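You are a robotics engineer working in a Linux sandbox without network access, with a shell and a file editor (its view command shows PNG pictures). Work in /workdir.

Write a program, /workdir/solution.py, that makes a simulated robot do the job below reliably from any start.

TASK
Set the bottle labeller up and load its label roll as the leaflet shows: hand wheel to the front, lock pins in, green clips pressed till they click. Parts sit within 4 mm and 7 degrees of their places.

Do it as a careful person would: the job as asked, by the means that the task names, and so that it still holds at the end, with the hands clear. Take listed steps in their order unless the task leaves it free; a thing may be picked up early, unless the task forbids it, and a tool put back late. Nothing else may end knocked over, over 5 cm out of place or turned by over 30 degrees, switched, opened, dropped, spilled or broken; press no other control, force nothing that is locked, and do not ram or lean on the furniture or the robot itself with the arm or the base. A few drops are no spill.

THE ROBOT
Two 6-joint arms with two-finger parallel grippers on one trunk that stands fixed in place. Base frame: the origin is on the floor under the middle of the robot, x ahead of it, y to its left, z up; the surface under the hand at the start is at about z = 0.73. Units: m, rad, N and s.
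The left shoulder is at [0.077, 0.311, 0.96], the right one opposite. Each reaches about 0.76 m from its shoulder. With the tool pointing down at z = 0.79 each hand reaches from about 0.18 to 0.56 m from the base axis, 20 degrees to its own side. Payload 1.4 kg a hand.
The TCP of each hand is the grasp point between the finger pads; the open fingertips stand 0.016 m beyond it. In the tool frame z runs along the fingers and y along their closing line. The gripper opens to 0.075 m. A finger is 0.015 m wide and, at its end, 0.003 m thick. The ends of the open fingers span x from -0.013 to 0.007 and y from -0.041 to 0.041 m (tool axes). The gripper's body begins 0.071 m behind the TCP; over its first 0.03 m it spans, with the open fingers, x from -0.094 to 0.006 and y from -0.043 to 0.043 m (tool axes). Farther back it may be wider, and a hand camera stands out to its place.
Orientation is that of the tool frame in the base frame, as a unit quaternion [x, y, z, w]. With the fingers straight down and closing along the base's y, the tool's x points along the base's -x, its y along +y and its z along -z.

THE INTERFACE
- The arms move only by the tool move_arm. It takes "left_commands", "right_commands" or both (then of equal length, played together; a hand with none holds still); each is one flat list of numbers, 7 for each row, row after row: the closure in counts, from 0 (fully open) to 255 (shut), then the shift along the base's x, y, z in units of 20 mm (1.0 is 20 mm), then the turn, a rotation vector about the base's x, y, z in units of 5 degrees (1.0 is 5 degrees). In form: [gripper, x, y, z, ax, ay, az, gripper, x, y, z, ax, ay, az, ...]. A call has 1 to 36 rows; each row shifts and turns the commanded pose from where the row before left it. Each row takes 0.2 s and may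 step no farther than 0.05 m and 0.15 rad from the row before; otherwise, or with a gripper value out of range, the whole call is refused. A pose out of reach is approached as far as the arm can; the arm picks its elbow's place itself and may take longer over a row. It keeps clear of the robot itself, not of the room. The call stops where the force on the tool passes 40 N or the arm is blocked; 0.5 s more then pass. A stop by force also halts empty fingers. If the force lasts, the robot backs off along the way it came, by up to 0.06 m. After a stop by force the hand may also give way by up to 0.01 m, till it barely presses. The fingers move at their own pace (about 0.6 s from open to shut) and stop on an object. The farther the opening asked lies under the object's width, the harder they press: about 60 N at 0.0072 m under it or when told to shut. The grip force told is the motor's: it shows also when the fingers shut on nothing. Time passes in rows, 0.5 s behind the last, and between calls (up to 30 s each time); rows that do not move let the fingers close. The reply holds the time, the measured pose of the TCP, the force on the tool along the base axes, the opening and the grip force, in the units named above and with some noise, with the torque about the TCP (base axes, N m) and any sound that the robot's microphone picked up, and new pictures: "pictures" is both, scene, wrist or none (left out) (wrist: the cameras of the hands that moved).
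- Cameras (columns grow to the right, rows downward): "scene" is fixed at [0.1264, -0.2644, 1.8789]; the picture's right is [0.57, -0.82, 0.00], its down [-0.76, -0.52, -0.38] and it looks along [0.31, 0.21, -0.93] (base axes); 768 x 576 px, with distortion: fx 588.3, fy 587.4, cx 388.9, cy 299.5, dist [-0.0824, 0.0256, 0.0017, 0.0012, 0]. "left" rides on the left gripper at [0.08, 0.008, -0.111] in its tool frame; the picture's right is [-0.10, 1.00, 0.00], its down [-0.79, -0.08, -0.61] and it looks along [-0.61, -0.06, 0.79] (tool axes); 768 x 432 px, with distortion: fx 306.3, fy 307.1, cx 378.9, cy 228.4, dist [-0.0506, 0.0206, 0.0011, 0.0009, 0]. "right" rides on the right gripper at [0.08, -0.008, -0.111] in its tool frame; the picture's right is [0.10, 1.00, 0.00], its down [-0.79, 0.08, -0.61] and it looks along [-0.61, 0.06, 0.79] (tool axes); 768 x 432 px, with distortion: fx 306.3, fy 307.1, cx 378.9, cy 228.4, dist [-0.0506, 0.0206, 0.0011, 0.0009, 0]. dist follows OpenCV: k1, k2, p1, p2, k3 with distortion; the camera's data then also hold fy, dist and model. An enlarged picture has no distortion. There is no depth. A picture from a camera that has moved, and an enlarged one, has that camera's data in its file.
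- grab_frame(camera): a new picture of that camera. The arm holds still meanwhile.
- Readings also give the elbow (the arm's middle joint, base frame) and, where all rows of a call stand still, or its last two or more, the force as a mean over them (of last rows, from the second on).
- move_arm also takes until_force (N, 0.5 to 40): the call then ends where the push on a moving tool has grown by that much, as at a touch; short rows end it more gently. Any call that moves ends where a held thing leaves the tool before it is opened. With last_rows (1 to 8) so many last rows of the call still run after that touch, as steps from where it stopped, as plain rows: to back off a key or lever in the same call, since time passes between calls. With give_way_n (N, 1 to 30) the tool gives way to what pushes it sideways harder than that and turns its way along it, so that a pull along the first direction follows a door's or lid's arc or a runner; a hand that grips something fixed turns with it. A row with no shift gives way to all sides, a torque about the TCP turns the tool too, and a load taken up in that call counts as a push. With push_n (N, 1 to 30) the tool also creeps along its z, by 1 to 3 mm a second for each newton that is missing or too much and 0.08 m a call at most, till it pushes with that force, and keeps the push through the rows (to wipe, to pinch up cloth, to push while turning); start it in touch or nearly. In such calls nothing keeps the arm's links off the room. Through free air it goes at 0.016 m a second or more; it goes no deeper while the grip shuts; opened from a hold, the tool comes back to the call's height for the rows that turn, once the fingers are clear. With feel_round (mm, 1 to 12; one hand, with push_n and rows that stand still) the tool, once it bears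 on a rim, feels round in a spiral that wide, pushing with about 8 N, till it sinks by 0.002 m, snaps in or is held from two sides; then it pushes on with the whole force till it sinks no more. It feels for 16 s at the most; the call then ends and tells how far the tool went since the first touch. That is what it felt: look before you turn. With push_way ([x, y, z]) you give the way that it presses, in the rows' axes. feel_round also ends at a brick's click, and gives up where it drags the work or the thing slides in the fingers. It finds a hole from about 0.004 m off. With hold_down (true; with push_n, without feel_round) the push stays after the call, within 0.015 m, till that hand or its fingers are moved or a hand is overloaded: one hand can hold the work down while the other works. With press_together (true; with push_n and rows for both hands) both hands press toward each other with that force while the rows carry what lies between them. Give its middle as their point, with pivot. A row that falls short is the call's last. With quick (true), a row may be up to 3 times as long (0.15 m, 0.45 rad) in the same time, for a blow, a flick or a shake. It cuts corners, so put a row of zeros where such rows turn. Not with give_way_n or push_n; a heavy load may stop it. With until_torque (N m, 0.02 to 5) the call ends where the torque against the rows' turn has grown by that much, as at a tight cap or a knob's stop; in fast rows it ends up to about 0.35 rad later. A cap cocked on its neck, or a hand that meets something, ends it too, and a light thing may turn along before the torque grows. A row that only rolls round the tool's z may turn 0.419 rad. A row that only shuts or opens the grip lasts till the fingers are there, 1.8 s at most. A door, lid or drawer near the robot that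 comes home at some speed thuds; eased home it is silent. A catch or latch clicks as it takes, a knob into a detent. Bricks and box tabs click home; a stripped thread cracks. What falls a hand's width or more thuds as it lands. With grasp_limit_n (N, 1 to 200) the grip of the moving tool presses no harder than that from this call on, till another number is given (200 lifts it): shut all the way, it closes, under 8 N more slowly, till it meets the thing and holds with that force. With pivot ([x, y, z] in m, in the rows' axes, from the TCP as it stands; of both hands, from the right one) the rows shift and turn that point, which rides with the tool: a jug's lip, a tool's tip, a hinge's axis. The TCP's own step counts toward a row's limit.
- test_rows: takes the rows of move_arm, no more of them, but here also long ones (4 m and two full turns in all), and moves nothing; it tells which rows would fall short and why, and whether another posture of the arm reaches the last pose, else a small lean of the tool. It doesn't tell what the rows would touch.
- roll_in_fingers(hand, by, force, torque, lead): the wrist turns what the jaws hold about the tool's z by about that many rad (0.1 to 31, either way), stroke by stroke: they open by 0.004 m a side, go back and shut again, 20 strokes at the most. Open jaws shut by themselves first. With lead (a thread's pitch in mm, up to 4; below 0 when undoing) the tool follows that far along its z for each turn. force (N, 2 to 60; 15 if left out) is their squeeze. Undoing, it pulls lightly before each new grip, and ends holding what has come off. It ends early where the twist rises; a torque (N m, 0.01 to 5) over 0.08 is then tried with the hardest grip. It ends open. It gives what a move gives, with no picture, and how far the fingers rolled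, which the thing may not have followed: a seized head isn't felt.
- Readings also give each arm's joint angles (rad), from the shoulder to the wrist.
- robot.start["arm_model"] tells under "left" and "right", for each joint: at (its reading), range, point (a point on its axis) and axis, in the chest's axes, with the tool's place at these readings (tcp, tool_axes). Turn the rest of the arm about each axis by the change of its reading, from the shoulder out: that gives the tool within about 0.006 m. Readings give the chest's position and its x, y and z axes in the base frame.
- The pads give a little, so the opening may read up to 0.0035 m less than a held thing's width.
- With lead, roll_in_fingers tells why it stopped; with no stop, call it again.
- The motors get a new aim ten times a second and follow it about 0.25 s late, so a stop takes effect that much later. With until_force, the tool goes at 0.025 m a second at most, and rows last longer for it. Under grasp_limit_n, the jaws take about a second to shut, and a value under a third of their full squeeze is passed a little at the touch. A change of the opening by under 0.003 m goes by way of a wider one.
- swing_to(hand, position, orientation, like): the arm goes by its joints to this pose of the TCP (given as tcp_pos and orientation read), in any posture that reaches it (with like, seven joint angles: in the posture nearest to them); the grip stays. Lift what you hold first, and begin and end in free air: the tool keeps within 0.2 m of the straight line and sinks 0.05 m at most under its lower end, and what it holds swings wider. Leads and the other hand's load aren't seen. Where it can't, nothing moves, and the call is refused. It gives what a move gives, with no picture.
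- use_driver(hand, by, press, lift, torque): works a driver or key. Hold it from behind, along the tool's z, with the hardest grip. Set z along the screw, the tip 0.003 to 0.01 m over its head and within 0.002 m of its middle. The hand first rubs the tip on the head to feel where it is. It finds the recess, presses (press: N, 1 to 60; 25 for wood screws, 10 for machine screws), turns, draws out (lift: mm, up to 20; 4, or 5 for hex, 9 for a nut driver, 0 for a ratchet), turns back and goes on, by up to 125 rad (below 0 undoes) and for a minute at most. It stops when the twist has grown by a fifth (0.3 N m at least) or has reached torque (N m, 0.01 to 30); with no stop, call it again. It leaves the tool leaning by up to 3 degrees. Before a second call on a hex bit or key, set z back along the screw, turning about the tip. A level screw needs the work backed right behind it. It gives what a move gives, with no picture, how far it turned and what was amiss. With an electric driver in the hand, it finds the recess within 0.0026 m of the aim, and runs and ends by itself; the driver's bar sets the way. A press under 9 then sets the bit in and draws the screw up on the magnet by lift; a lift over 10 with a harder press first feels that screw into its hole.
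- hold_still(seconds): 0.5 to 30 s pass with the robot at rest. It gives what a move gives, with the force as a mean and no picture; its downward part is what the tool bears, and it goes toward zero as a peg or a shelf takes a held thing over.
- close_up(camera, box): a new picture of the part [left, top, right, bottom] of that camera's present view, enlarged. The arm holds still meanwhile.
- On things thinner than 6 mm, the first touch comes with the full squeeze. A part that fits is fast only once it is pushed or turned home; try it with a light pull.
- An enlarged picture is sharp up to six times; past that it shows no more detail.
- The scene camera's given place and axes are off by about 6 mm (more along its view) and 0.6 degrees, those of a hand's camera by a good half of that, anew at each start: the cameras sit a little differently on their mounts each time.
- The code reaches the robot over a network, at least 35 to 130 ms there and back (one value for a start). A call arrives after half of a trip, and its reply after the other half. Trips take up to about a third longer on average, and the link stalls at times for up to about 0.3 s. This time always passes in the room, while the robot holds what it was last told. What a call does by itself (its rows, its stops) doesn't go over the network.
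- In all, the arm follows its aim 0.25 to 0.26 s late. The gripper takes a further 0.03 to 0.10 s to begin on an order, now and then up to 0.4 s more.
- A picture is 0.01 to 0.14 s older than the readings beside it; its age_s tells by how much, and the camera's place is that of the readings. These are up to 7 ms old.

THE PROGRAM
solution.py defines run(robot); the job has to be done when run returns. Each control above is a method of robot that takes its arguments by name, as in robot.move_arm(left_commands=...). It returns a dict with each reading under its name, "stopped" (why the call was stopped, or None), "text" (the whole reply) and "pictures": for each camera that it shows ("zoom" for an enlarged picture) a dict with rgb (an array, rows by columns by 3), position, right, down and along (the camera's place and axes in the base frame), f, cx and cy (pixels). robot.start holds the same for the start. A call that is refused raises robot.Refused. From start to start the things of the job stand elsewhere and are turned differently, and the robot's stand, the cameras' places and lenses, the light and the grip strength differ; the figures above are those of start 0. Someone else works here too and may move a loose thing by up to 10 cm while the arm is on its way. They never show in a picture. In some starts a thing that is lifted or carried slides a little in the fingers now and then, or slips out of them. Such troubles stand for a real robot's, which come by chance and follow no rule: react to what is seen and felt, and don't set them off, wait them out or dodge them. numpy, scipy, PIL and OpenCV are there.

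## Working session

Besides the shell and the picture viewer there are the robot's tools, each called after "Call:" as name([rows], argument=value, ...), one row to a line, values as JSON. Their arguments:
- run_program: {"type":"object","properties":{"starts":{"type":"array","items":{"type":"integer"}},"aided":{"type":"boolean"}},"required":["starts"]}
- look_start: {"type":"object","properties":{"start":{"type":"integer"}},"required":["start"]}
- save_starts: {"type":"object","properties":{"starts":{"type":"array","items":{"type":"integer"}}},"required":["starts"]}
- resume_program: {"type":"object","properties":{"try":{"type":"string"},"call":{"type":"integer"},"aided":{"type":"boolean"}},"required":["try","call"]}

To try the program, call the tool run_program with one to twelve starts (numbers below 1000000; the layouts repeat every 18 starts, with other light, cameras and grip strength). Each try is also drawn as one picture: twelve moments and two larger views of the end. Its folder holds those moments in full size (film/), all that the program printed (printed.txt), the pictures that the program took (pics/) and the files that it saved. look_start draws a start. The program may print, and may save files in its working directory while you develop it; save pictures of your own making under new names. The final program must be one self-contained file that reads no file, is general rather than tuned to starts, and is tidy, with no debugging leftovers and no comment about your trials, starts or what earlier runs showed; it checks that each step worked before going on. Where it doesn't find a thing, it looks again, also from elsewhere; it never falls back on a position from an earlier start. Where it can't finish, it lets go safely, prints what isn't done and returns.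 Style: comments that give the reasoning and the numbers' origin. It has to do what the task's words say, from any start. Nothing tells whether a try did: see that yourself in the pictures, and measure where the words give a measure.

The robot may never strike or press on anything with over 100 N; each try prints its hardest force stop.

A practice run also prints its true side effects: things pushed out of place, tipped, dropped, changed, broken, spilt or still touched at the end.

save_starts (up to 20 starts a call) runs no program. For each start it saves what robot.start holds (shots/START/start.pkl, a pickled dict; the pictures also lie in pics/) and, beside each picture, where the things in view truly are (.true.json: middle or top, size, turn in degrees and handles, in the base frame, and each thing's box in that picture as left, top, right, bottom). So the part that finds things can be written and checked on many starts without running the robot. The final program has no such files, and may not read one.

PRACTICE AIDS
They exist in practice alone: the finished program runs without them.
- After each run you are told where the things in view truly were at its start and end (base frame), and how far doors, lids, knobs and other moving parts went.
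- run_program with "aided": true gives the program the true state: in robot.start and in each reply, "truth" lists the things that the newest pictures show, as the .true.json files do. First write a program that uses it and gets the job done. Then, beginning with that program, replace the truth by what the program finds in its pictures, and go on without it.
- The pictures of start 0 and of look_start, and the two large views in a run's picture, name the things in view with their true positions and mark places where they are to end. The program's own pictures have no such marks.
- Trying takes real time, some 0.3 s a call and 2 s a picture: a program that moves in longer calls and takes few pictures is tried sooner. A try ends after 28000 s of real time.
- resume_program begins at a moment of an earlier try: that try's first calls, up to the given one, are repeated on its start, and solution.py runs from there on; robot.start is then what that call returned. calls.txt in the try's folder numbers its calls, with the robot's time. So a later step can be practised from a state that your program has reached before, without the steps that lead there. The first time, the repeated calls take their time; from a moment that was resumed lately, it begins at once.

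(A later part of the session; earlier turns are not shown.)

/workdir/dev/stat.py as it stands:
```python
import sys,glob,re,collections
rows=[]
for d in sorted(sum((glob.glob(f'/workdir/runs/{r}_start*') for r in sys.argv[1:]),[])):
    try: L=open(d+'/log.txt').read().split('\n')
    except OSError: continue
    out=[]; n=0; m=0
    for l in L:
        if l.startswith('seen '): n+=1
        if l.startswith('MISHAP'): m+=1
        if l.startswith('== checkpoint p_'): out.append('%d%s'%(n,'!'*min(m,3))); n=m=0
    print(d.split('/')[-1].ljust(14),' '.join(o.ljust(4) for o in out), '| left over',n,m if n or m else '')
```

Call:
run_program(starts=[171,172,173,174,175,176,177,178,179,180,181,182], aided=true)

```text
start 171: the program ran to its end; ended at 1050 s after 830 calls; force stops 0; side effects: none; picture: runs/043_start171/film.png
truly, at the start (base frame, m): yellow guide disc middle [0.385, 0.407, 0.772], turned -98.0 degrees; yellow guide disc middle [0.465, 0.395, 0.772], turned -98.0 degrees; label roll middle [0.437, 0.276, 0.766], turned 74.0 degrees; blue take-up spool middle [0.65, 0.424, 0.754], turned 95.0 degrees; red lock pin middle [0.577, 0.404, 0.77], turned -98.0 degrees; red lock pin middle [0.569, 0.349, 0.77], turned -98.0 degrees; side plate middle [0.549, -0.33, 0.765], turned -89.0 degrees; side plate middle [0.607, -0.329, 0.765], turned -89.0 degrees; orange drive roller middle [0.488, -0.449, 0.75], turned 165.0 degrees; black roller middle [0.375, -0.113, 0.744], turned 92.0 degrees; white peel plate middle [0.427, -0.225, 0.756], turned -89.0 degrees; green axle clip middle [0.548, -0.227, 0.745], turned -89.0 degrees; green axle clip middle [0.591, -0.197, 0.745], turned -77.0 degrees; pink cleaning cloth middle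 [0.43, 0.623, 0.755]; reel board middle [0.482, 0.342, 0.748], turned -98.0 degrees; roller board middle [0.489, -0.296, 0.74], turned -89.0 degrees
truly, at the end (base frame, m): yellow guide disc middle [0.544, 0.143, 0.814], turned -90.0 degrees; yellow guide disc middle [0.496, 0.143, 0.814], turned -90.0 degrees; label roll middle [0.52, 0.143, 0.814], turned 90.0 degrees; blue take-up spool middle [0.519, 0.06, 0.814], turned 90.0 degrees; red lock pin middle [0.484, 0.061, 0.831], turned -77.0 degrees; red lock pin middle [0.485, 0.144, 0.831], turned -67.0 degrees; side plate middle [0.576, -0.07, 0.767], turned -90.0 degrees; side plate middle [0.464, -0.07, 0.767], turned -90.0 degrees; orange drive roller middle [0.513, -0.097, 0.781], turned -90.0 degrees; black roller middle [0.52, -0.057, 0.781], turned 90.0 degrees; white peel plate middle [0.52, -0.025, 0.781], turned -90.0 degrees; green axle clip middle [0.576, -0.078, 0.797], turned -90.0 degrees; green axle clip middle [0.464, -0.078, 0.797], turned -90.0 degrees; reel board middle [0.482, 0.343, 0.748], turned -98.0 degrees; roller board middle [0.489, -0.296, 0.74], turned -89.0 degrees; pink cleaning cloth middle [0.43, 0.623, 0.755]
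front clip: the fingers did not get round the green clip

start 172: the program ran to its end; ended at 1093 s after 822 calls; force stops 0; side effects: none; picture: runs/043_start172/film.png
truly, at the start (base frame, m): yellow guide disc middle [0.397, 0.367, 0.772], turned -93.0 degrees; yellow guide disc middle [0.477, 0.362, 0.772], turned -93.0 degrees; label roll middle [0.411, 0.261, 0.766], turned -93.0 degrees; blue take-up spool middle [0.351, 0.264, 0.758], turned -6.0 degrees; red lock pin middle [0.588, 0.38, 0.77], turned -93.0 degrees; red lock pin middle [0.585, 0.325, 0.77], turned -93.0 degrees; side plate middle [0.548, -0.378, 0.765], turned -88.0 degrees; side plate middle [0.606, -0.376, 0.765], turned -88.0 degrees; orange drive roller middle [0.358, -0.443, 0.752], turned -138.0 degrees; black roller middle [0.374, -0.115, 0.744], turned 15.0 degrees; white peel plate middle [0.423, -0.276, 0.756], turned -88.0 degrees; green axle clip middle [0.537, -0.264, 0.745], turned -134.0 degrees; green axle clip middle [0.601, -0.273, 0.745], turned -88.0 degrees; roller board middle [0.486, -0.346, 0.74], turned -88.0 degrees; pink cleaning cloth middle [0.43, 0.573, 0.755]; labeller base middle [0.52, -0.025, 0.782], turned -90.0 degrees
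truly, at the end (base frame, m): yellow guide disc middle [0.544, 0.093, 0.814], turned -90.0 degrees; yellow guide disc middle [0.496, 0.093, 0.814], turned -90.0 degrees; label roll middle [0.52, 0.093, 0.814], turned -90.0 degrees; blue take-up spool middle [0.519, 0.01, 0.814], turned 90.0 degrees; red lock pin middle [0.484, 0.01, 0.831], turned -114.0 degrees; red lock pin middle [0.484, 0.093, 0.831], turned -104.0 degrees; side plate middle [0.576, -0.12, 0.767], turned -90.0 degrees; side plate middle [0.464, -0.12, 0.767], turned -90.0 degrees; orange drive roller middle [0.513, -0.148, 0.781], turned -90.0 degrees; black roller middle [0.52, -0.108, 0.781], turned -90.0 degrees; white peel plate middle [0.519, -0.075, 0.781], turned -90.0 degrees; green axle clip middle [0.576, -0.128, 0.797], turned -89.0 degrees; green axle clip middle [0.464, -0.128, 0.797], turned -90.0 degrees; pink cleaning cloth middle [0.43, 0.573, 0.755]; roller board middle [0.486, -0.346, 0.74], turned -88.0 degrees; reel board middle [0.499, 0.311, 0.748], turned -93.0 degrees
inner disc: the guide disc slipped out of the fingers

start 173: the program ran to its end; ended at 1096 s after 798 calls; force stops 0; side effects: none; picture: runs/043_start173/film.png
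truly, at the start (base frame, m): yellow guide disc middle [0.386, 0.367, 0.772], turned -88.0 degrees; yellow guide disc middle [0.466, 0.369, 0.772], turned -88.0 degrees; label roll middle [0.468, 0.256, 0.766], turned 88.0 degrees; blue take-up spool middle [0.37, 0.083, 0.75], turned 93.0 degrees; red lock pin middle [0.575, 0.397, 0.77], turned -88.0 degrees; red lock pin middle [0.576, 0.342, 0.77], turned -88.0 degrees; side plate middle [0.55, -0.38, 0.765], turned -90.0 degrees; side plate middle [0.608, -0.38, 0.765], turned -90.0 degrees; orange drive roller middle [0.345, -0.406, 0.752], turned 0.0 degrees; black roller middle [0.516, -0.498, 0.744], turned 96.0 degrees; white peel plate middle [0.43, -0.273, 0.756], turned -90.0 degrees; green axle clip middle [0.539, -0.262, 0.745], turned -127.0 degrees; green axle clip middle [0.608, -0.277, 0.745], turned -90.0 degrees; pink cleaning cloth middle [0.43, 0.573, 0.755]; reel board middle [0.492, 0.319, 0.748], turned -88.0 degrees; washing tray middle [0.52, 0.57, 0.742], turned -90.0 degrees
truly, at the end (base frame, m): yellow guide disc middle [0.544, 0.093, 0.814], turned -90.0 degrees; yellow guide disc middle [0.496, 0.093, 0.814], turned -90.0 degrees; label roll middle [0.52, 0.093, 0.814], turned 90.0 degrees; blue take-up spool middle [0.52, 0.01, 0.814], turned 90.0 degrees; red lock pin middle [0.484, 0.093, 0.831], turned -134.0 degrees; red lock pin middle [0.483, 0.011, 0.831], turned -135.0 degrees; side plate middle [0.576, -0.12, 0.767], turned -90.0 degrees; side plate middle [0.464, -0.12, 0.767], turned -90.0 degrees; orange drive roller middle [0.513, -0.148, 0.781], turned -90.0 degrees; black roller middle [0.521, -0.108, 0.781], turned 90.0 degrees; white peel plate middle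 [0.52, -0.076, 0.781], turned -90.0 degrees; green axle clip middle [0.576, -0.128, 0.797], turned -90.0 degrees; green axle clip middle [0.464, -0.128, 0.797], turned -90.0 degrees; pink cleaning cloth middle [0.43, 0.573, 0.755]; roller board middle [0.49, -0.345, 0.74], turned -90.0 degrees; reel board middle [0.491, 0.319, 0.748], turned -88.0 degrees

start 174: the program ran to its end; ended at 1112 s after 854 calls; force stops 0; side effects: none; picture: runs/043_start174/film.png
truly, at the start (base frame, m): yellow guide disc middle [0.401, 0.297, 0.772], turned -88.0 degrees; yellow guide disc middle [0.481, 0.3, 0.772], turned -88.0 degrees; label roll middle [0.479, 0.222, 0.766], turned -11.0 degrees; blue take-up spool middle [0.346, 0.193, 0.754], turned 140.0 degrees; red lock pin middle [0.59, 0.329, 0.77], turned -88.0 degrees; red lock pin middle [0.592, 0.274, 0.77], turned -88.0 degrees; side plate middle [0.55, -0.43, 0.765], turned -90.0 degrees; side plate middle [0.608, -0.43, 0.765], turned -90.0 degrees; orange drive roller middle [0.382, -0.423, 0.752], turned -85.0 degrees; black roller middle [0.394, -0.519, 0.744], turned -92.0 degrees; white peel plate middle [0.43, -0.323, 0.756], turned -90.0 degrees; green axle clip middle [0.55, -0.327, 0.745], turned -90.0 degrees; green axle clip middle [0.608, -0.327, 0.745], turned -90.0 degrees; pink cleaning cloth middle [0.43, 0.523, 0.755]; reel board middle [0.507, 0.251, 0.748], turned -88.0 degrees; washing tray middle [0.52, 0.52, 0.742], turned -90.0 degrees
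truly, at the end (base frame, m): yellow guide disc middle [0.544, 0.043, 0.814], turned -90.0 degrees; yellow guide disc middle [0.495, 0.043, 0.814], turned -90.0 degrees; label roll middle [0.52, 0.043, 0.814], turned 90.0 degrees; blue take-up spool middle [0.52, -0.04, 0.814], turned 90.0 degrees; red lock pin middle [0.484, 0.043, 0.831], turned -113.0 degrees; red lock pin middle [0.484, -0.04, 0.831], turned -113.0 degrees; side plate middle [0.576, -0.17, 0.767], turned -90.0 degrees; side plate middle [0.464, -0.17, 0.767], turned -90.0 degrees; orange drive roller middle [0.513, -0.198, 0.781], turned -90.0 degrees; black roller middle [0.52, -0.158, 0.781], turned -90.0 degrees; white peel plate middle [0.519, -0.125, 0.781], turned -90.0 degrees; green axle clip middle [0.576, -0.178, 0.797], turned -90.0 degrees; green axle clip middle [0.464, -0.178, 0.797], turned -90.0 degrees; pink cleaning cloth middle [0.43, 0.523, 0.755]; roller board middle [0.49, -0.395, 0.74], turned -90.0 degrees; washing tray middle [0.52, 0.52, 0.742], turned -90.0 degrees
black roller: the black roller is not where it was

start 175: the program ran to its end; ended at 1039 s after 810 calls; force stops 0; side effects: none; picture: runs/043_start175/film.png
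truly, at the start (base frame, m): yellow guide disc middle [0.387, 0.252, 0.772], turned -89.0 degrees; yellow guide disc middle [0.467, 0.253, 0.772], turned -89.0 degrees; label roll middle [0.409, 0.147, 0.766], turned -89.0 degrees; blue take-up spool middle [0.481, 0.156, 0.758], turned -61.0 degrees; red lock pin middle [0.577, 0.28, 0.77], turned -89.0 degrees; red lock pin middle [0.578, 0.225, 0.77], turned -89.0 degrees; side plate middle [0.536, -0.482, 0.765], turned -88.0 degrees; side plate middle [0.594, -0.48, 0.765], turned -88.0 degrees; orange drive roller middle [0.443, -0.56, 0.752], turned 30.0 degrees; black roller middle [0.363, -0.296, 0.744], turned 176.0 degrees; white peel plate middle [0.413, -0.378, 0.756], turned -88.0 degrees; green axle clip middle [0.533, -0.379, 0.745], turned -88.0 degrees; green axle clip middle [0.591, -0.377, 0.745], turned -88.0 degrees; pink cleaning cloth middle [0.43, 0.473, 0.755]; washing tray middle [0.52, 0.47, 0.742], turned -90.0 degrees; reel board middle [0.493, 0.203, 0.748], turned -89.0 degrees
truly, at the end (base frame, m): yellow guide disc middle [0.544, -0.007, 0.814], turned -90.0 degrees; yellow guide disc middle [0.495, -0.007, 0.814], turned -90.0 degrees; label roll middle [0.52, -0.007, 0.814], turned -90.0 degrees; blue take-up spool middle [0.519, -0.09, 0.814], turned -90.0 degrees; red lock pin middle [0.484, -0.007, 0.831], turned -29.0 degrees; red lock pin middle [0.483, -0.089, 0.831], turned -19.0 degrees; side plate middle [0.576, -0.22, 0.767], turned -90.0 degrees; side plate middle [0.464, -0.22, 0.767], turned -90.0 degrees; orange drive roller middle [0.513, -0.248, 0.781], turned -90.0 degrees; black roller middle [0.52, -0.208, 0.781], turned 90.0 degrees; white peel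 plate middle [0.519, -0.175, 0.781], turned -90.0 degrees; green axle clip middle [0.576, -0.228, 0.797], turned -90.0 degrees; green axle clip middle [0.464, -0.228, 0.797], turned -90.0 degrees; pink cleaning cloth middle [0.43, 0.473, 0.755]; roller board middle [0.475, -0.449, 0.74], turned -88.0 degrees; washing tray middle [0.52, 0.47, 0.742], turned -90.0 degrees

start 176: the program ran to its end; ended at 956 s after 711 calls; force stops 0; side effects: none; picture: runs/043_start176/film.png
truly, at the start (base frame, m): yellow guide disc middle [0.352, 0.443, 0.772], turned -88.0 degrees; yellow guide disc middle [0.432, 0.445, 0.772], turned -88.0 degrees; label roll middle [0.428, 0.364, 0.766], turned -28.0 degrees; blue take-up spool middle [0.309, 0.193, 0.75], turned 71.0 degrees; red lock pin middle [0.541, 0.474, 0.77], turned -88.0 degrees; red lock pin middle [0.543, 0.419, 0.77], turned -88.0 degrees; side plate middle [0.498, -0.281, 0.765], turned -90.0 degrees; side plate middle [0.556, -0.282, 0.765], turned -90.0 degrees; orange drive roller middle [0.378, -0.37, 0.751], turned -18.0 degrees; black roller middle [0.378, -0.238, 0.76], turned -90.0 degrees; white peel plate middle [0.378, -0.174, 0.756], turned -90.0 degrees; green axle clip middle [0.498, -0.178, 0.745], turned -90.0 degrees; green axle clip middle [0.556, -0.179, 0.745], turned -90.0 degrees; labeller base middle [0.47, 0.075, 0.782], turned -90.0 degrees; roller board middle [0.438, -0.246, 0.74], turned -90.0 degrees; reel board middle [0.459, 0.396, 0.748], turned -88.0 degrees
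truly, at the end (base frame, m): yellow guide disc middle [0.494, 0.193, 0.814], turned -90.0 degrees; yellow guide disc middle [0.445, 0.193, 0.814], turned -90.0 degrees; label roll middle [0.47, 0.193, 0.814], turned -90.0 degrees; blue take-up spool middle [0.47, 0.11, 0.814], turned 90.0 degrees; red lock pin middle [0.434, 0.193, 0.831], turned -114.0 degrees; red lock pin middle [0.434, 0.11, 0.831], turned -43.0 degrees; side plate middle [0.526, -0.02, 0.767], turned -90.0 degrees; side plate middle [0.414, -0.02, 0.767], turned -90.0 degrees; orange drive roller middle [0.463, -0.048, 0.781], turned -90.0 degrees; black roller middle [0.47, -0.008, 0.781], turned -90.0 degrees; white peel plate middle [0.469, 0.025, 0.781], turned -90.0 degrees; green axle clip middle [0.526, -0.028, 0.797], turned -90.0 degrees; green axle clip middle [0.414, -0.028, 0.797], turned -90.0 degrees; reel board middle [0.458, 0.396, 0.748], turned -88.0 degrees; roller board middle [0.438, -0.246, 0.74], turned -90.0 degrees; pink cleaning cloth middle [0.38, 0.673, 0.755]

start 177: the program ran to its end; ended at 1047 s after 836 calls; force stops 0; side effects: none; picture: runs/043_start177/film.png
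truly, at the start (base frame, m): yellow guide disc middle [0.4, 0.302, 0.772], turned -89.0 degrees; yellow guide disc middle [0.48, 0.303, 0.772], turned -89.0 degrees; label roll middle [0.481, 0.219, 0.766], turned 138.0 degrees; blue take-up spool middle [0.377, 0.055, 0.75], turned 6.0 degrees; red lock pin middle [0.59, 0.329, 0.77], turned -89.0 degrees; red lock pin middle [0.591, 0.274, 0.77], turned -89.0 degrees; side plate middle [0.554, -0.427, 0.765], turned -86.0 degrees; side plate middle [0.612, -0.423, 0.765], turned -86.0 degrees; orange drive roller middle [0.434, -0.462, 0.76], turned -86.0 degrees; black roller middle [0.402, -0.531, 0.744], turned -91.0 degrees; white peel plate middle [0.427, -0.328, 0.756], turned -86.0 degrees; green axle clip middle [0.552, -0.311, 0.745], turned 50.0 degrees; green axle clip middle [0.605, -0.321, 0.745], turned -86.0 degrees; roller board middle [0.492, -0.396, 0.74], turned -86.0 degrees; labeller base middle [0.52, -0.075, 0.782], turned -90.0 degrees; reel board middle [0.506, 0.253, 0.748], turned -89.0 degrees
truly, at the end (base frame, m): yellow guide disc middle [0.544, 0.043, 0.814], turned -90.0 degrees; yellow guide disc middle [0.496, 0.043, 0.814], turned -90.0 degrees; label roll middle [0.52, 0.043, 0.814], turned 90.0 degrees; blue take-up spool middle [0.52, -0.04, 0.814], turned 90.0 degrees; red lock pin middle [0.483, -0.039, 0.831], turned -46.0 degrees; red lock pin middle [0.484, 0.043, 0.831], turned -113.0 degrees; side plate middle [0.576, -0.17, 0.767], turned -90.0 degrees; side plate middle [0.464, -0.169, 0.767], turned -90.0 degrees; orange drive roller middle [0.514, -0.198, 0.781], turned -90.0 degrees; black roller middle [0.52, -0.158, 0.781], turned -90.0 degrees; white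 peel plate middle [0.519, -0.125, 0.781], turned -90.0 degrees; green axle clip middle [0.464, -0.177, 0.797], turned 90.0 degrees; green axle clip middle [0.576, -0.178, 0.797], turned -90.0 degrees; pink cleaning cloth middle [0.43, 0.523, 0.755]; roller board middle [0.492, -0.396, 0.74], turned -86.0 degrees; reel board middle [0.505, 0.253, 0.748], turned -89.0 degrees
rear side plate: the side plate slipped out of the fingers

start 178: the program ran to its end; ended at 1148 s after 852 calls; force stops 0; side effects: none; picture: runs/043_start178/film.png
truly, at the start (base frame, m): yellow guide disc middle [0.4, 0.32, 0.772], turned -90.0 degrees; yellow guide disc middle [0.48, 0.32, 0.772], turned -90.0 degrees; label roll middle [0.42, 0.215, 0.766], turned -90.0 degrees; blue take-up spool middle [0.504, 0.202, 0.758], turned -150.0 degrees; red lock pin middle [0.59, 0.345, 0.77], turned -90.0 degrees; red lock pin middle [0.59, 0.29, 0.77], turned -90.0 degrees; side plate middle [0.55, -0.38, 0.765], turned -90.0 degrees; side plate middle [0.608, -0.38, 0.765], turned -90.0 degrees; orange drive roller middle [0.423, -0.459, 0.75], turned -103.0 degrees; black roller middle [0.32, -0.29, 0.744], turned 3.0 degrees; white peel plate middle [0.43, -0.273, 0.756], turned -90.0 degrees; green axle clip middle [0.545, -0.258, 0.745], turned -113.0 degrees; green axle clip middle [0.608, -0.277, 0.745], turned -90.0 degrees; pink cleaning cloth middle [0.43, 0.573, 0.755]; washing tray middle [0.52, 0.57, 0.742], turned -90.0 degrees; reel board middle [0.505, 0.27, 0.748], turned -90.0 degrees
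truly, at the end (base frame, m): yellow guide disc middle [0.544, 0.093, 0.814], turned -90.0 degrees; yellow guide disc middle [0.496, 0.093, 0.814], turned -90.0 degrees; label roll middle [0.52, 0.093, 0.814], turned -90.0 degrees; blue take-up spool middle [0.52, 0.01, 0.814], turned -90.0 degrees; red lock pin middle [0.484, 0.01, 0.831], turned -79.0 degrees; red lock pin middle [0.484, 0.093, 0.831], turned -66.0 degrees; side plate middle [0.576, -0.12, 0.767], turned -90.0 degrees; side plate middle [0.464, -0.12, 0.767], turned -90.0 degrees; orange drive roller middle [0.512, -0.148, 0.781], turned -90.0 degrees; black roller middle [0.52, -0.108, 0.781], turned 90.0 degrees; white peel plate middle [0.521, -0.075, 0.781], turned -90.0 degrees; green axle clip middle [0.576, -0.128, 0.797], turned -90.0 degrees; green axle clip middle [0.464, -0.128, 0.797], turned -90.0 degrees; pink cleaning cloth middle [0.43, 0.573, 0.755]; roller board middle [0.49, -0.345, 0.74], turned -90.0 degrees; reel board middle [0.504, 0.271, 0.748], turned -89.0 degrees

start 179: the program ran to its end; ended at 968 s after 778 calls; force stops 0; side effects: none; picture: runs/043_start179/film.png
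truly, at the start (base frame, m): yellow guide disc middle [0.384, 0.225, 0.772], turned -92.0 degrees; yellow guide disc middle [0.464, 0.222, 0.772], turned -92.0 degrees; label roll middle [0.434, 0.119, 0.766], turned 97.0 degrees; blue take-up spool middle [0.558, 0.323, 0.75], turned 82.0 degrees; red lock pin middle [0.575, 0.243, 0.77], turned -92.0 degrees; red lock pin middle [0.573, 0.188, 0.77], turned -92.0 degrees; side plate middle [0.572, -0.482, 0.765], turned -86.0 degrees; side plate middle [0.63, -0.478, 0.765], turned -86.0 degrees; orange drive roller middle [0.411, -0.596, 0.751], turned -44.0 degrees; black roller middle [0.45, -0.447, 0.76], turned -86.0 degrees; white peel plate middle [0.445, -0.384, 0.756], turned -86.0 degrees; green axle clip middle [0.584, -0.374, 0.745], turned -107.0 degrees; green axle clip middle [0.623, -0.375, 0.745], turned -86.0 degrees; pink cleaning cloth middle [0.43, 0.473, 0.755]; washing tray middle [0.52, 0.47, 0.742], turned -90.0 degrees; reel board middle [0.487, 0.171, 0.748], turned -92.0 degrees
truly, at the end (base frame, m): yellow guide disc middle [0.544, -0.007, 0.814], turned -90.0 degrees; yellow guide disc middle [0.496, -0.007, 0.814], turned -90.0 degrees; label roll middle [0.52, -0.007, 0.814], turned 90.0 degrees; blue take-up spool middle [0.519, -0.09, 0.814], turned 90.0 degrees; red lock pin middle [0.484, -0.09, 0.831], turned -88.0 degrees; red lock pin middle [0.484, -0.007, 0.831], turned -89.0 degrees; side plate middle [0.576, -0.22, 0.767], turned -90.0 degrees; side plate middle [0.464, -0.22, 0.767], turned -90.0 degrees; orange drive roller middle [0.513, -0.248, 0.781], turned -90.0 degrees; black roller middle [0.52, -0.208, 0.781], turned -91.0 degrees; white peel plate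 middle [0.519, -0.175, 0.781], turned -90.0 degrees; green axle clip middle [0.576, -0.228, 0.797], turned -90.0 degrees; green axle clip middle [0.464, -0.228, 0.797], turned -90.0 degrees; roller board middle [0.51, -0.451, 0.74], turned -86.0 degrees; washing tray middle [0.52, 0.47, 0.742], turned -90.0 degrees; reel board middle [0.486, 0.171, 0.748], turned -92.0 degrees
right lock pin: the lock pin did not stay in its place

start 180: the program ran to its end; ended at 1097 s after 846 calls; force stops 0; side effects: none; picture: runs/043_start180/film.png
truly, at the start (base frame, m): yellow guide disc middle [0.345, 0.457, 0.772], turned -91.0 degrees; yellow guide disc middle [0.425, 0.456, 0.772], turned -91.0 degrees; label roll middle [0.363, 0.352, 0.766], turned -91.0 degrees; blue take-up spool middle [0.585, 0.304, 0.755], turned 19.0 degrees; red lock pin middle [0.535, 0.479, 0.77], turned -91.0 degrees; red lock pin middle [0.535, 0.424, 0.77], turned -91.0 degrees; side plate middle [0.5, -0.28, 0.765], turned -90.0 degrees; side plate middle [0.558, -0.28, 0.765], turned -90.0 degrees; orange drive roller middle [0.391, -0.275, 0.755], turned -85.0 degrees; black roller middle [0.392, -0.386, 0.744], turned 110.0 degrees; white peel plate middle [0.38, -0.173, 0.756], turned -90.0 degrees; green axle clip middle [0.5, -0.177, 0.745], turned -90.0 degrees; green axle clip middle [0.558, -0.177, 0.745], turned -90.0 degrees; reel board middle [0.449, 0.406, 0.748], turned -91.0 degrees; pink cleaning cloth middle [0.38, 0.673, 0.755]; roller board middle [0.44, -0.245, 0.74], turned -90.0 degrees
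truly, at the end (base frame, m): yellow guide disc middle [0.494, 0.193, 0.814], turned -90.0 degrees; yellow guide disc middle [0.446, 0.193, 0.814], turned -90.0 degrees; label roll middle [0.47, 0.193, 0.814], turned -90.0 degrees; blue take-up spool middle [0.469, 0.11, 0.814], turned 90.0 degrees; red lock pin middle [0.433, 0.111, 0.831], turned -162.0 degrees; red lock pin middle [0.434, 0.194, 0.831], turned -154.0 degrees; side plate middle [0.526, -0.02, 0.767], turned -90.0 degrees; side plate middle [0.414, -0.02, 0.767], turned -90.0 degrees; orange drive roller middle [0.463, -0.048, 0.781], turned -90.0 degrees; black roller middle [0.47, -0.008, 0.781], turned 90.0 degrees; white peel plate middle [0.47, 0.025, 0.781], turned -90.0 degrees; green axle clip middle [0.526, -0.028, 0.797], turned -90.0 degrees; green axle clip middle [0.414, -0.028, 0.797], turned -90.0 degrees; reel board middle [0.449, 0.405, 0.748], turned -91.0 degrees; roller board middle [0.441, -0.245, 0.74], turned -90.0 degrees; pink cleaning cloth middle [0.38, 0.673, 0.755]
front clip: the fingers did not get round the green clip

start 181: the program ran to its end; ended at 1302 s after 1002 calls; force stops 0; side effects: none; picture: runs/043_start181/film.png
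truly, at the start (base frame, m): yellow guide disc middle [0.389, 0.324, 0.772], turned -87.0 degrees; yellow guide disc middle [0.469, 0.327, 0.772], turned -87.0 degrees; label roll middle [0.489, 0.235, 0.767], turned -153.0 degrees; blue take-up spool middle [0.34, 0.108, 0.75], turned 167.0 degrees; red lock pin middle [0.578, 0.357, 0.77], turned -87.0 degrees; red lock pin middle [0.58, 0.302, 0.77], turned -87.0 degrees; side plate middle [0.55, -0.38, 0.765], turned -90.0 degrees; side plate middle [0.608, -0.38, 0.765], turned -90.0 degrees; orange drive roller middle [0.48, -0.45, 0.752], turned 155.0 degrees; black roller middle [0.351, -0.05, 0.744], turned 19.0 degrees; white peel plate middle [0.43, -0.273, 0.756], turned -90.0 degrees; green axle clip middle [0.55, -0.277, 0.745], turned -90.0 degrees; green axle clip middle [0.614, -0.247, 0.745], turned 59.0 degrees; roller board middle [0.49, -0.345, 0.74], turned -90.0 degrees; pink cleaning cloth middle [0.43, 0.573, 0.755]; labeller base middle [0.52, -0.025, 0.782], turned -90.0 degrees
truly, at the end (base frame, m): yellow guide disc middle [0.544, 0.093, 0.814], turned -90.0 degrees; yellow guide disc middle [0.495, 0.093, 0.814], turned -91.0 degrees; label roll middle [0.52, 0.093, 0.814], turned -90.0 degrees; blue take-up spool middle [0.52, 0.01, 0.814], turned -90.0 degrees; red lock pin middle [0.484, 0.093, 0.831], turned -47.0 degrees; red lock pin middle [0.484, 0.01, 0.831], turned -42.0 degrees; side plate middle [0.576, -0.12, 0.767], turned -90.0 degrees; side plate middle [0.464, -0.12, 0.767], turned -90.0 degrees; orange drive roller middle [0.513, -0.148, 0.781], turned -90.0 degrees; black roller middle [0.52, -0.108, 0.781], turned -90.0 degrees; white peel plate middle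 [0.52, -0.075, 0.781], turned -90.0 degrees; green axle clip middle [0.464, -0.128, 0.797], turned -90.0 degrees; green axle clip middle [0.576, -0.128, 0.797], turned 90.0 degrees; roller board middle [0.49, -0.345, 0.74], turned -90.0 degrees; pink cleaning cloth middle [0.43, 0.573, 0.755]; reel board middle [0.496, 0.278, 0.748], turned -87.0 degrees
making way: the fingers did not get round the green clip
black roller: the black roller is not where it was

start 182: the program ran to its end; ended at 1394 s after 1004 calls; force stops 0; side effects: none; picture: runs/043_start182/film.png
truly, at the start (base frame, m): yellow guide disc middle [0.387, 0.361, 0.772], turned -93.0 degrees; yellow guide disc middle [0.467, 0.357, 0.772], turned -93.0 degrees; label roll middle [0.424, 0.304, 0.766], turned -86.0 degrees; blue take-up spool middle [0.377, 0.05, 0.75], turned -58.0 degrees; red lock pin middle [0.578, 0.376, 0.77], turned -93.0 degrees; red lock pin middle [0.575, 0.321, 0.77], turned -93.0 degrees; side plate middle [0.539, -0.378, 0.765], turned -88.0 degrees; side plate middle [0.597, -0.376, 0.765], turned -88.0 degrees; orange drive roller middle [0.654, -0.415, 0.747], turned -2.0 degrees; black roller middle [0.452, -0.444, 0.752], turned 103.0 degrees; white peel plate middle [0.414, -0.276, 0.756], turned -88.0 degrees; green axle clip middle [0.534, -0.275, 0.745], turned -88.0 degrees; green axle clip middle [0.592, -0.273, 0.745], turned -88.0 degrees; pink cleaning cloth middle [0.43, 0.573, 0.755]; reel board middle [0.489, 0.305, 0.748], turned -93.0 degrees; washing tray middle [0.52, 0.57, 0.742], turned -90.0 degrees
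truly, at the end (base frame, m): yellow guide disc middle [0.544, 0.093, 0.814], turned -90.0 degrees; yellow guide disc middle [0.496, 0.093, 0.814], turned -89.0 degrees; label roll middle [0.52, 0.093, 0.814], turned -90.0 degrees; blue take-up spool middle [0.52, 0.01, 0.814], turned 90.0 degrees; red lock pin middle [0.484, 0.01, 0.831], turned -67.0 degrees; red lock pin middle [0.484, 0.093, 0.831], turned -54.0 degrees; side plate middle [0.576, -0.12, 0.767], turned -90.0 degrees; side plate middle [0.464, -0.12, 0.767], turned -90.0 degrees; orange drive roller middle [0.513, -0.148, 0.781], turned -90.0 degrees; black roller middle [0.52, -0.108, 0.781], turned 90.0 degrees; white peel plate middle [0.52, -0.075, 0.781], turned -91.0 degrees; green axle clip middle [0.464, -0.128, 0.797], turned -90.0 degrees; green axle clip middle [0.576, -0.128, 0.797], turned -90.0 degrees; pink cleaning cloth middle [0.43, 0.573, 0.755]; roller board middle [0.477, -0.346, 0.74], turned -88.0 degrees; reel board middle [0.489, 0.306, 0.748], turned -93.0 degrees
orange roller: the fingers did not get round the orange roller
front clip: the green clip lies so that no hand can take it
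front clip: the green clip lies so that no hand can take it
spool: the spool is not where it was
```

```bash
cd /workdir && python3 dev/stat.py 043; for s in 171 180 181; do echo "--- $s"; grep -B14 -A1 "MISHAP.*get round" runs/043_start$s/log.txt | grep -vE "snap|^ways|^fingers|checkpoint" | cut -c1-150; done
```

```text
043_start171   1    1    1    1    1    1    1!   1    1    1    1    1    1    | left over 0 
043_start172   1    2    1    2    1    0    1    1!   1    1    1    1    1    | left over 0 
043_start173   1    1    1    2    1    1    1    1    1    1    1    1    1    | left over 0 
043_start174   1    1    1!   2    1    1    1    1    1    1    1    1    1    | left over 0 
043_start175   1    1    1    2    1    1    1    1    1    1    1    1    1    | left over 0 
043_start176   1    1    1    1    1    1    1    1    1    1    1    1    1    | left over 0 
043_start177   1!   1    1    1    1    1    1    1    1    1    1    1    1    | left over 0 
043_start178   1    1    1    1    2    1    1    1    1    1    1    1    1    | left over 0 
043_start179   1    1    1    1    1    1    1    1    1    1    1    1    2!   | left over 0 
043_start180   1    1    1    1    1    2    1!   1    1    1    1    1    1    | left over 0 
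043_start181   1    2!   1!   3    1    0    1    1    1    1    1    1    1    | left over 0 
043_start182   1    1    1    2!   1    1    1!!  1    1    1!   1    1    1    | left over 0 
--- 171
plan 0.09 30.00
bearings 0.76 988 [ 0.  -1.7  0.5 -0.  -0.6  0.1]
sight green clip 0.94 seen 0.85 tint 1.00 0.04 [ 596.6 -192.1  745.1] [-1.2  0.3  0.4  0.1  1.2  0.5]
plan 0.09 30.00
bearings 0.79 940 [ 0.8  0.5 -0.1  0.  -0.6  0.3]
sight green clip 0.94 seen 0.85 tint 0.99 0.01 [ 596.6 -192.   745.2] [ 0.1  0.4  0.1  0.1 -0.3 -0.2]
close in [-0.7 -0.1  0.6 -0.1 -0.   0.3]
close in [ 7.5  1.3  8.8  0.2 -1.5 -0.1]
MISHAP front clip the fingers did not get round the green clip
--- 180
plan 0.85 25.00
bearings 0.87 1118 [ 1.7 -1.8  1.8  0.3  0.  -0.1]
sight green clip 0.92 seen 0.78 tint 1.00 0.01 [ 561.8 -179.9  745.1] [-0.1  0.  -0.1  0.8 -1.5  0.6]
plan 0.86 30.00
bearings 0.79 977 [-0.4 -1.1 -0.6  0.  -0.3  0. ]
sight green clip 0.96 seen 0.77 tint 0.98 0.00 [ 562.2 -179.9  744.9] [ 0.6  0.2 -0.2  0.  -0.8  0.6]
close in [ 0.  -0.9 -2.1  0.1  0.3  0.2]
close in [-7.3 -2.9  4.  -0.3  0.9 -0.1]
MISHAP front clip the fingers did not get round the green clip
--- 181
bearings 0.84 769 [-0.4  2.1  1.5 -0.1 -0.2  0.1]
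sight green clip 0.95 seen 0.87 tint 0.95 0.06 [ 620.6 -245.2  745. ] [ 0.8  0.1 -0.5 -1.3  0.1 -1.1]
sight green clip 0.93 seen 0.74 tint 0.25 0.00 [ 556.2 -275.5  745.1] [-0.5 -0.2  0.1 -0.3 -0.3 -0.6]
plan 0.86 40.00
bearings 0.84 665 [-0.6 -0.3  0.1  0.1  0.1  0.2]
sight green clip 0.97 seen 0.87 tint 0.97 0.03 [ 620.9 -245.4  745.2] [ 0.1 -0.3  0.1  0.6  0.5  0.5]
close in [-0.8 -0.   2.  -0.1 -0.1  0. ]
close in [ 9.6 -0.5  7.8 -0.2 -2.7 -0.1]
MISHAP making way the fingers did not get round the green clip
```

```bash
cd /workdir && grep -E "make way|green clip|route|MISHAP" runs/043_start182/log.txt | cut -c1-140 | head -64
```

```text
sight green clip 0.88 seen 0.65 tint 0.99 0.02 [ 596.6 -295.3  747. ] [ 1.5  0.4  0.4  2.7  1.3 -1.3]
FOUND green clip [ 594.4 -295.9  748.5] TRUE
sight green clip 0.64 seen 1.00 tint 0.96 0.00 [676.5 516.8 743.8] [ 0.7  0.3  1.6  2.5  3.7 -1.8]
sight green clip 0.75 seen 0.65 tint 0.99 0.69 [649.1 573.  740. ] [ 2.4  2.9  1.3 -9.5 -7.7  1. ]
FOUND green clip [649.1 573.  740. ] FALSE? 848
make way rear side plate green clip inf
sight green clip 0.94 seen 1.00 tint 1.00 0.02 [ 593.4 -276.7  747.8] [ -1.   19.2  -0.6  -5.7  -1.7 -11.2]
make way rear side plate green clip 3.32
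route rear side plate 0.02 right rear side plate
make way front side plate spool 0.02
make way front side plate peel plate 0.00
make way front side plate green clip 3.48
route front side plate 0.02 right front side plate
sight green clip 0.91 seen 0.77 tint 0.99 0.00 [ 594.9 -273.9  744.6] [ 3.1  1.  -3.2 -1.1  2.2 -0.9]
make way black roller green clip 1.17
route black roller 0.48 right black roller
make way orange roller peel plate 0.00
make way orange roller green clip 1.17
route orange roller 6.39 right orange roller
MISHAP orange roller the fingers did not get round the orange roller
route orange roller 6.70 right orange roller
make way peel plate spool 0.04
route peel plate 0.00 right peel plate
route rear clip 1.02 right rear clip
sight green clip 0.97 seen 0.77 tint 0.99 0.02 [ 595.3 -273.7  745. ] [ 0.1  0.2 -0.2  0.3 -1.7 -0.2]
sight green clip 0.97 seen 0.77 tint 0.99 0.01 [ 595.4 -274.1  745.1] [ 0.4 -0.2  0.   0.1  1.6  0.4]
sight green clip 0.98 seen 0.85 tint 0.83 0.03 [ 578.7 -129.8  797.8] [ 0.8 -0.5  1.3  0.  -1.1 -0.5]
sight green clip 0.96 seen 0.83 tint 0.84 0.02 [ 578.6 -129.1  796.7] [-0.1  0.6 -1.1 -0.2 -0.6 -0. ]
route front clip inf None front clip
sight green clip 0.28 seen 1.00 tint 1.00 0.71 [649.4 560.5 749. ] [  0.3 -12.5   9.   -9.4  -9.7   5.9]
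MISHAP front clip the green clip lies so that no hand can take it
sight green clip 0.69 seen 0.53 tint 0.97 0.02 [ 535.7 -277.7  744.6] [ 0.1  0.6 -0.2  0.4 -0.4  3.9]
sight green clip 0.82 seen 0.58 tint 1.00 0.64 [653.2 576.2 739.4] [ 3.3  3.2  1.9 -7.8 -6.8  0.3]
FOUND green clip [653.2 576.2 739.4] FALSE? 851
route front clip inf None front clip
sight green clip 0.27 seen 1.00 tint 1.00 0.82 [655.7 560.2 744.1] [  2.5 -16.    4.7 -11.5 -10.3   6.1]
MISHAP front clip the green clip lies so that no hand can take it
sight green clip 0.91 seen 0.78 tint 1.00 0.03 [ 537.  -276.6  745.2] [ 0.9  0.5 -0.3 -1.1  2.7 -0.8]
FOUND green clip [ 537.  -276.6  745.2] TRUE
route front clip 0.77 right front clip
sight green clip 0.96 seen 0.78 tint 1.00 0.02 [ 537.  -276.8  745.2] [-0.2 -0.2  0.  -0.5  0.4 -0.3]
sight green clip 0.97 seen 0.78 tint 1.00 0.02 [ 536.9 -276.8  745.1] [-0.1  0.2 -0.2 -0.1 -0.1  0. ]
sight green clip 0.96 seen 0.79 tint 0.99 0.03 [ 465.4 -128.9  798. ] [-0.5  0.3  1.5  0.3  0.1  0.7]
sight green clip 0.97 seen 0.80 tint 0.99 0.03 [ 465.7 -128.8  796.9] [ 0.3  0.  -1.1  0.2  0.1  0.3]
make way inner disc spool 0.02
route inner disc 0.67 left inner disc
make way label roll spool 0.02
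route label roll 0.02 left label roll
route spool 0.02 left spool
MISHAP spool the spool is not where it was
route spool 0.02 left spool
route outer disc 0.02 left outer disc
route left lock pin 0.04 left left lock pin
route right lock pin 0.02 left right lock pin
```

```bash
cd /workdir && sed -n 1,75p src/40_vision.py; grep -n "def tint" -B2 -A22 src/40_vision.py; grep -n "def seen" -A10 src/40_vision.py; grep -n "def clear" -A16 src/40_vision.py; for r in 036 037 041 043; do grep -H "FOUND.*FALSE" runs/${r}_start*/log.txt | cut -c6-120; done
```

```text
# ---------------------------------------------------------------------------------------------
# Vision: shapes are fitted to the edges and colours of a picture
# ---------------------------------------------------------------------------------------------

class Picture:
    """A camera's picture with its lens model, and what is computed from it when first needed."""
    BINS = 8        # edge directions told apart

    def __init__(self, data):
        axes = np.column_stack([data['right'], data['down'], data['along']])
        self.given = pose(data['position'], Rotation.from_matrix(axes).as_matrix())
        self.rgb = np.ascontiguousarray(data['rgb'])
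        self.size = np.array(self.rgb.shape[1::-1])
        self.focal = np.array([data['f'], data.get('fy', data['f'])], float)
        self.centre = np.array([data['cx'], data['cy']], float)
        self.dist = np.array(data.get('dist', np.zeros(5)), float)
        self.masks = {}

    def project(self, points):
        """Pixels of points in the camera's frame; what is behind it lands outside the picture."""
        depth = np.maximum(points[..., 2], 1e-3)
        x, y = (np.clip(points[..., k] / depth, -2, 2) for k in (0, 1))
        k1, k2, p1, p2 = self.dist[:4]
        r2 = x * x + y * y
        gain = 1 + (k1 + k2 * r2) * r2
        bent = [x * gain + 2 * p1 * x * y + p2 * (r2 + 2 * x * x),
                y * gain + 2 * p2 * x * y + p1 * (r2 + 2 * y * y)]
        return np.stack(bent, -1) * self.focal + self.centre

    def inside(self, pixels, border=3):
        return ((pixels >= border) & (pixels < self.size - 1 - border)).all(-1)

    @cached_property
    def gradients(self):
        """Slopes of log brightness and of two colour ratios: they don't change with the exposure."""
        smooth = cv2.GaussianBlur(self.rgb.astype(np.float32), (0, 0), 0.9)
        r, g, b = cv2.split(np.log(smooth + 0.2 * smooth.mean()))
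        channels = cv2.merge([0.3 * r + 0.55 * g + 0.15 * b, r - g, 0.8 * (b - g)])
        return [cv2.Scharr(channels, cv2.CV_32F, *order) / 32 for order in ((1, 0), (0, 1))]

    @cached_property
    def grain(self):
        """The slope that noise alone gives: most of a picture is smooth."""
        gx, gy = (g[::3, ::3] for g in self.gradients)
        return max(float(np.sqrt(np.median((gx * gx + gy * gy).sum(2)))), 0.003)

    @cached_property
    def edge_distances(self):
        """For each direction, how far every pixel is from the nearest edge that runs that way."""
        gx, gy = self.gradients
        xx, yy, xy = ((a * b).sum(2) for a, b in ((gx, gx), (gy, gy), (gx, gy)))
        angle = 0.5 * np.arctan2(2 * xy, xx - yy)
        slope = np.sqrt(xx + yy) * (100 / self.grain)
        dx, dy = (np.clip(slope * f(angle), -3e4, 3e4).astype(np.int16) for f in (np.cos, np.sin))
        edges = cv2.Canny(dx, dy, 220, 350, L2gradient=True) > 0        # 2.2 and 3.5 times the grain
        turn = angle * self.BINS / np.pi
        maps = []
        for k in range(self.BINS):
            alike = np.abs((turn - k + self.BINS / 2) % self.BINS - self.BINS / 2) < 0.95
            maps.append(cv2.distanceTransform((~(edges & alike)).astype(np.uint8), cv2.DIST_L2, 3))
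        return np.minimum(np.stack(maps), 1e3)

    @cached_property
    def hsv(self):
        """Hue (degrees), saturation, and brightness as a multiple of the picture's bright parts."""
        smooth = cv2.GaussianBlur(self.rgb.astype(np.float32), (0, 0), 0.8)
        hue, saturation, value = cv2.split(cv2.cvtColor(smooth, cv2.COLOR_RGB2HSV))
        return hue, saturation, value / np.percentile(value[::4, ::4], 85)

    def mask(self, colour):
        if colour not in self.masks:
            hue, saturation, value = self.hsv
            (middle, width), (pale, rich), (dark, bright) = COLOURS[colour]
            self.masks[colour] = ((np.abs((hue - middle + 180) % 360 - 180) <= width)
                                  & (saturation >= pale) & (saturation <= rich)
195-        return clear
196-
197:    def tint(self, body, others, colour):
198-        """How much of what is seen of a body has this colour."""
199-        points = apply(body.T, body.shape.filling)
200-        picture = self.pictures[-1]
201-        pixels = picture.project(apply(inv(self.camera), points[self.clear(points, others)]))
202-        pixels = pixels[picture.inside(pixels)].round().astype(int)
203-        return picture.mask(colour)[pixels[:, 1], pixels[:, 0]].sum() / max(len(pixels), 20)
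204-
205-    def search(self, bodies, covariance, others=(), pivot=None, picture=0):
206-        """The rigid motion of the bodies, within the covariance, that matches the picture best, and its
207-        score. Random trials are narrowed down as the edges are blurred less and less."""
208-        pivot, _, prior = self._frame(bodies, covariance, pivot)
209-        marks = self._marks(self.pictures[picture], bodies, np.eye(4), others, 3, 220)
210-        if len(marks.point) < 12:
211-            return np.eye(4), 0.0
212-        rng = np.random.default_rng(0)
213-        J = marks.jacobian(pivot)
214-        stiffness, weight = J.T @ J / len(J), np.linalg.inv(prior)
215-        wander = np.sqrt(np.trace(stiffness @ prior))
216-        blurs = [b for b in (9, 6, 4, 2.7) if b < wander / 1.5] + [1.8, 1.3]
217-
218-        def rate(deltas, blur):
219-            return marks.scores(deltas, pivot, blur) - 0.003 * ((deltas @ weight) * deltas).sum(1)
185:    def seen(self, body, others):
186-        """The share of a body's edges that is in plain view."""
187-        return self._marks(self.pictures[0], [body], np.eye(4), others, 2, 200).seen
188-
189-    def clear(self, points, others):
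190-        """Which points are in the picture and not hidden?"""
191-        clear = self.pictures[0].inside(self.pictures[0].project(apply(inv(self.camera), points)))
192-        for body in [*others, *(rider.at(self.camera @ rider.T) for rider in self.riders)]:
193-            T = inv(body.T)
194-            clear[clear] = ~body.shape.hides(apply(T, points[clear]), apply(T, self.camera[:3, 3]), body.margin)
195-        return clear
109:        def clear_of(hiding, keep, margin=None):
110-            for body in hiding:
111-                T = inv(body.T) @ camera
112-                keep = keep[~body.shape.hides(apply(T, point[keep]), T[:3, 3], margin or body.margin)]
113-            return keep
114-
115-        shown = clear_of(bodies, keep, -0.3 * MM)
116-        keep = clear_of(others, shown)
117-        self.seen = np.mean(length > 0) * len(keep) / max(len(shown), 1)       # the share that is in plain view
118-        self.picture, self.point, self.pixel = picture, point[keep], pixel[keep]
119-        self.normal = unit(run[keep])[:, ::-1] * (1, -1)
120-        side = ((picture.project(self.point + MM * out[keep]) - self.pixel) * self.normal).sum(1)
121-        self.normal[side < 0] *= -1
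122-        self.outline = side != 0
123-        self.colour = np.where(self.outline, colour[keep], 0).astype(int)
124-
125-    def jacobian(self, pivot):
--
189:    def clear(self, points, others):
190-        """Which points are in the picture and not hidden?"""
191-        clear = self.pictures[0].inside(self.pictures[0].project(apply(inv(self.camera), points)))
192-        for body in [*others, *(rider.at(self.camera @ rider.T) for rider in self.riders)]:
193-            T = inv(body.T)
194-            clear[clear] = ~body.shape.hides(apply(T, points[clear]), apply(T, self.camera[:3, 3]), body.margin)
195-        return clear
196-
197-    def tint(self, body, others, colour):
198-        """How much of what is seen of a body has this colour."""
199-        points = apply(body.T, body.shape.filling)
200-        picture = self.pictures[-1]
201-        pixels = picture.project(apply(inv(self.camera), points[self.clear(points, others)]))
202-        pixels = pixels[picture.inside(pixels)].round().astype(int)
203-        return picture.mask(colour)[pixels[:, 1], pixels[:, 0]].sum() / max(len(pixels), 20)
204-
205-    def search(self, bodies, covariance, others=(), pivot=None, picture=0):
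036_start135/log.txt:FOUND spool [704.4 371.9 750.6] FALSE? 75
036_start135/log.txt:FOUND spool [702.8 374.6 751.1] FALSE? 72
037_start138/log.txt:FOUND guide disc [444.7  24.  774.2] FALSE? 277
037_start145/log.txt:FOUND green clip [ 580.1 -274.8  761.2] FALSE? 34
037_start145/log.txt:FOUND green clip [ 582.5 -129.8  796.9] FALSE? 132
041_start164/log.txt:FOUND green clip [ 598.3 -305.8  749.4] FALSE? 34
043_start172/log.txt:FOUND guide disc [462.6  90.5 773.4] FALSE? 272
043_start174/log.txt:FOUND black roller [ 339.  -579.6  743.5] FALSE? 82
043_start181/log.txt:FOUND black roller [394.5 -69.5 743.6] FALSE? 48
043_start182/log.txt:FOUND green clip [649.1 573.  740. ] FALSE? 848
043_start182/log.txt:FOUND green clip [653.2 576.2 739.4] FALSE? 851
043_start182/log.txt:FOUND spool [366.4 125.8 751. ] FALSE? 77
```

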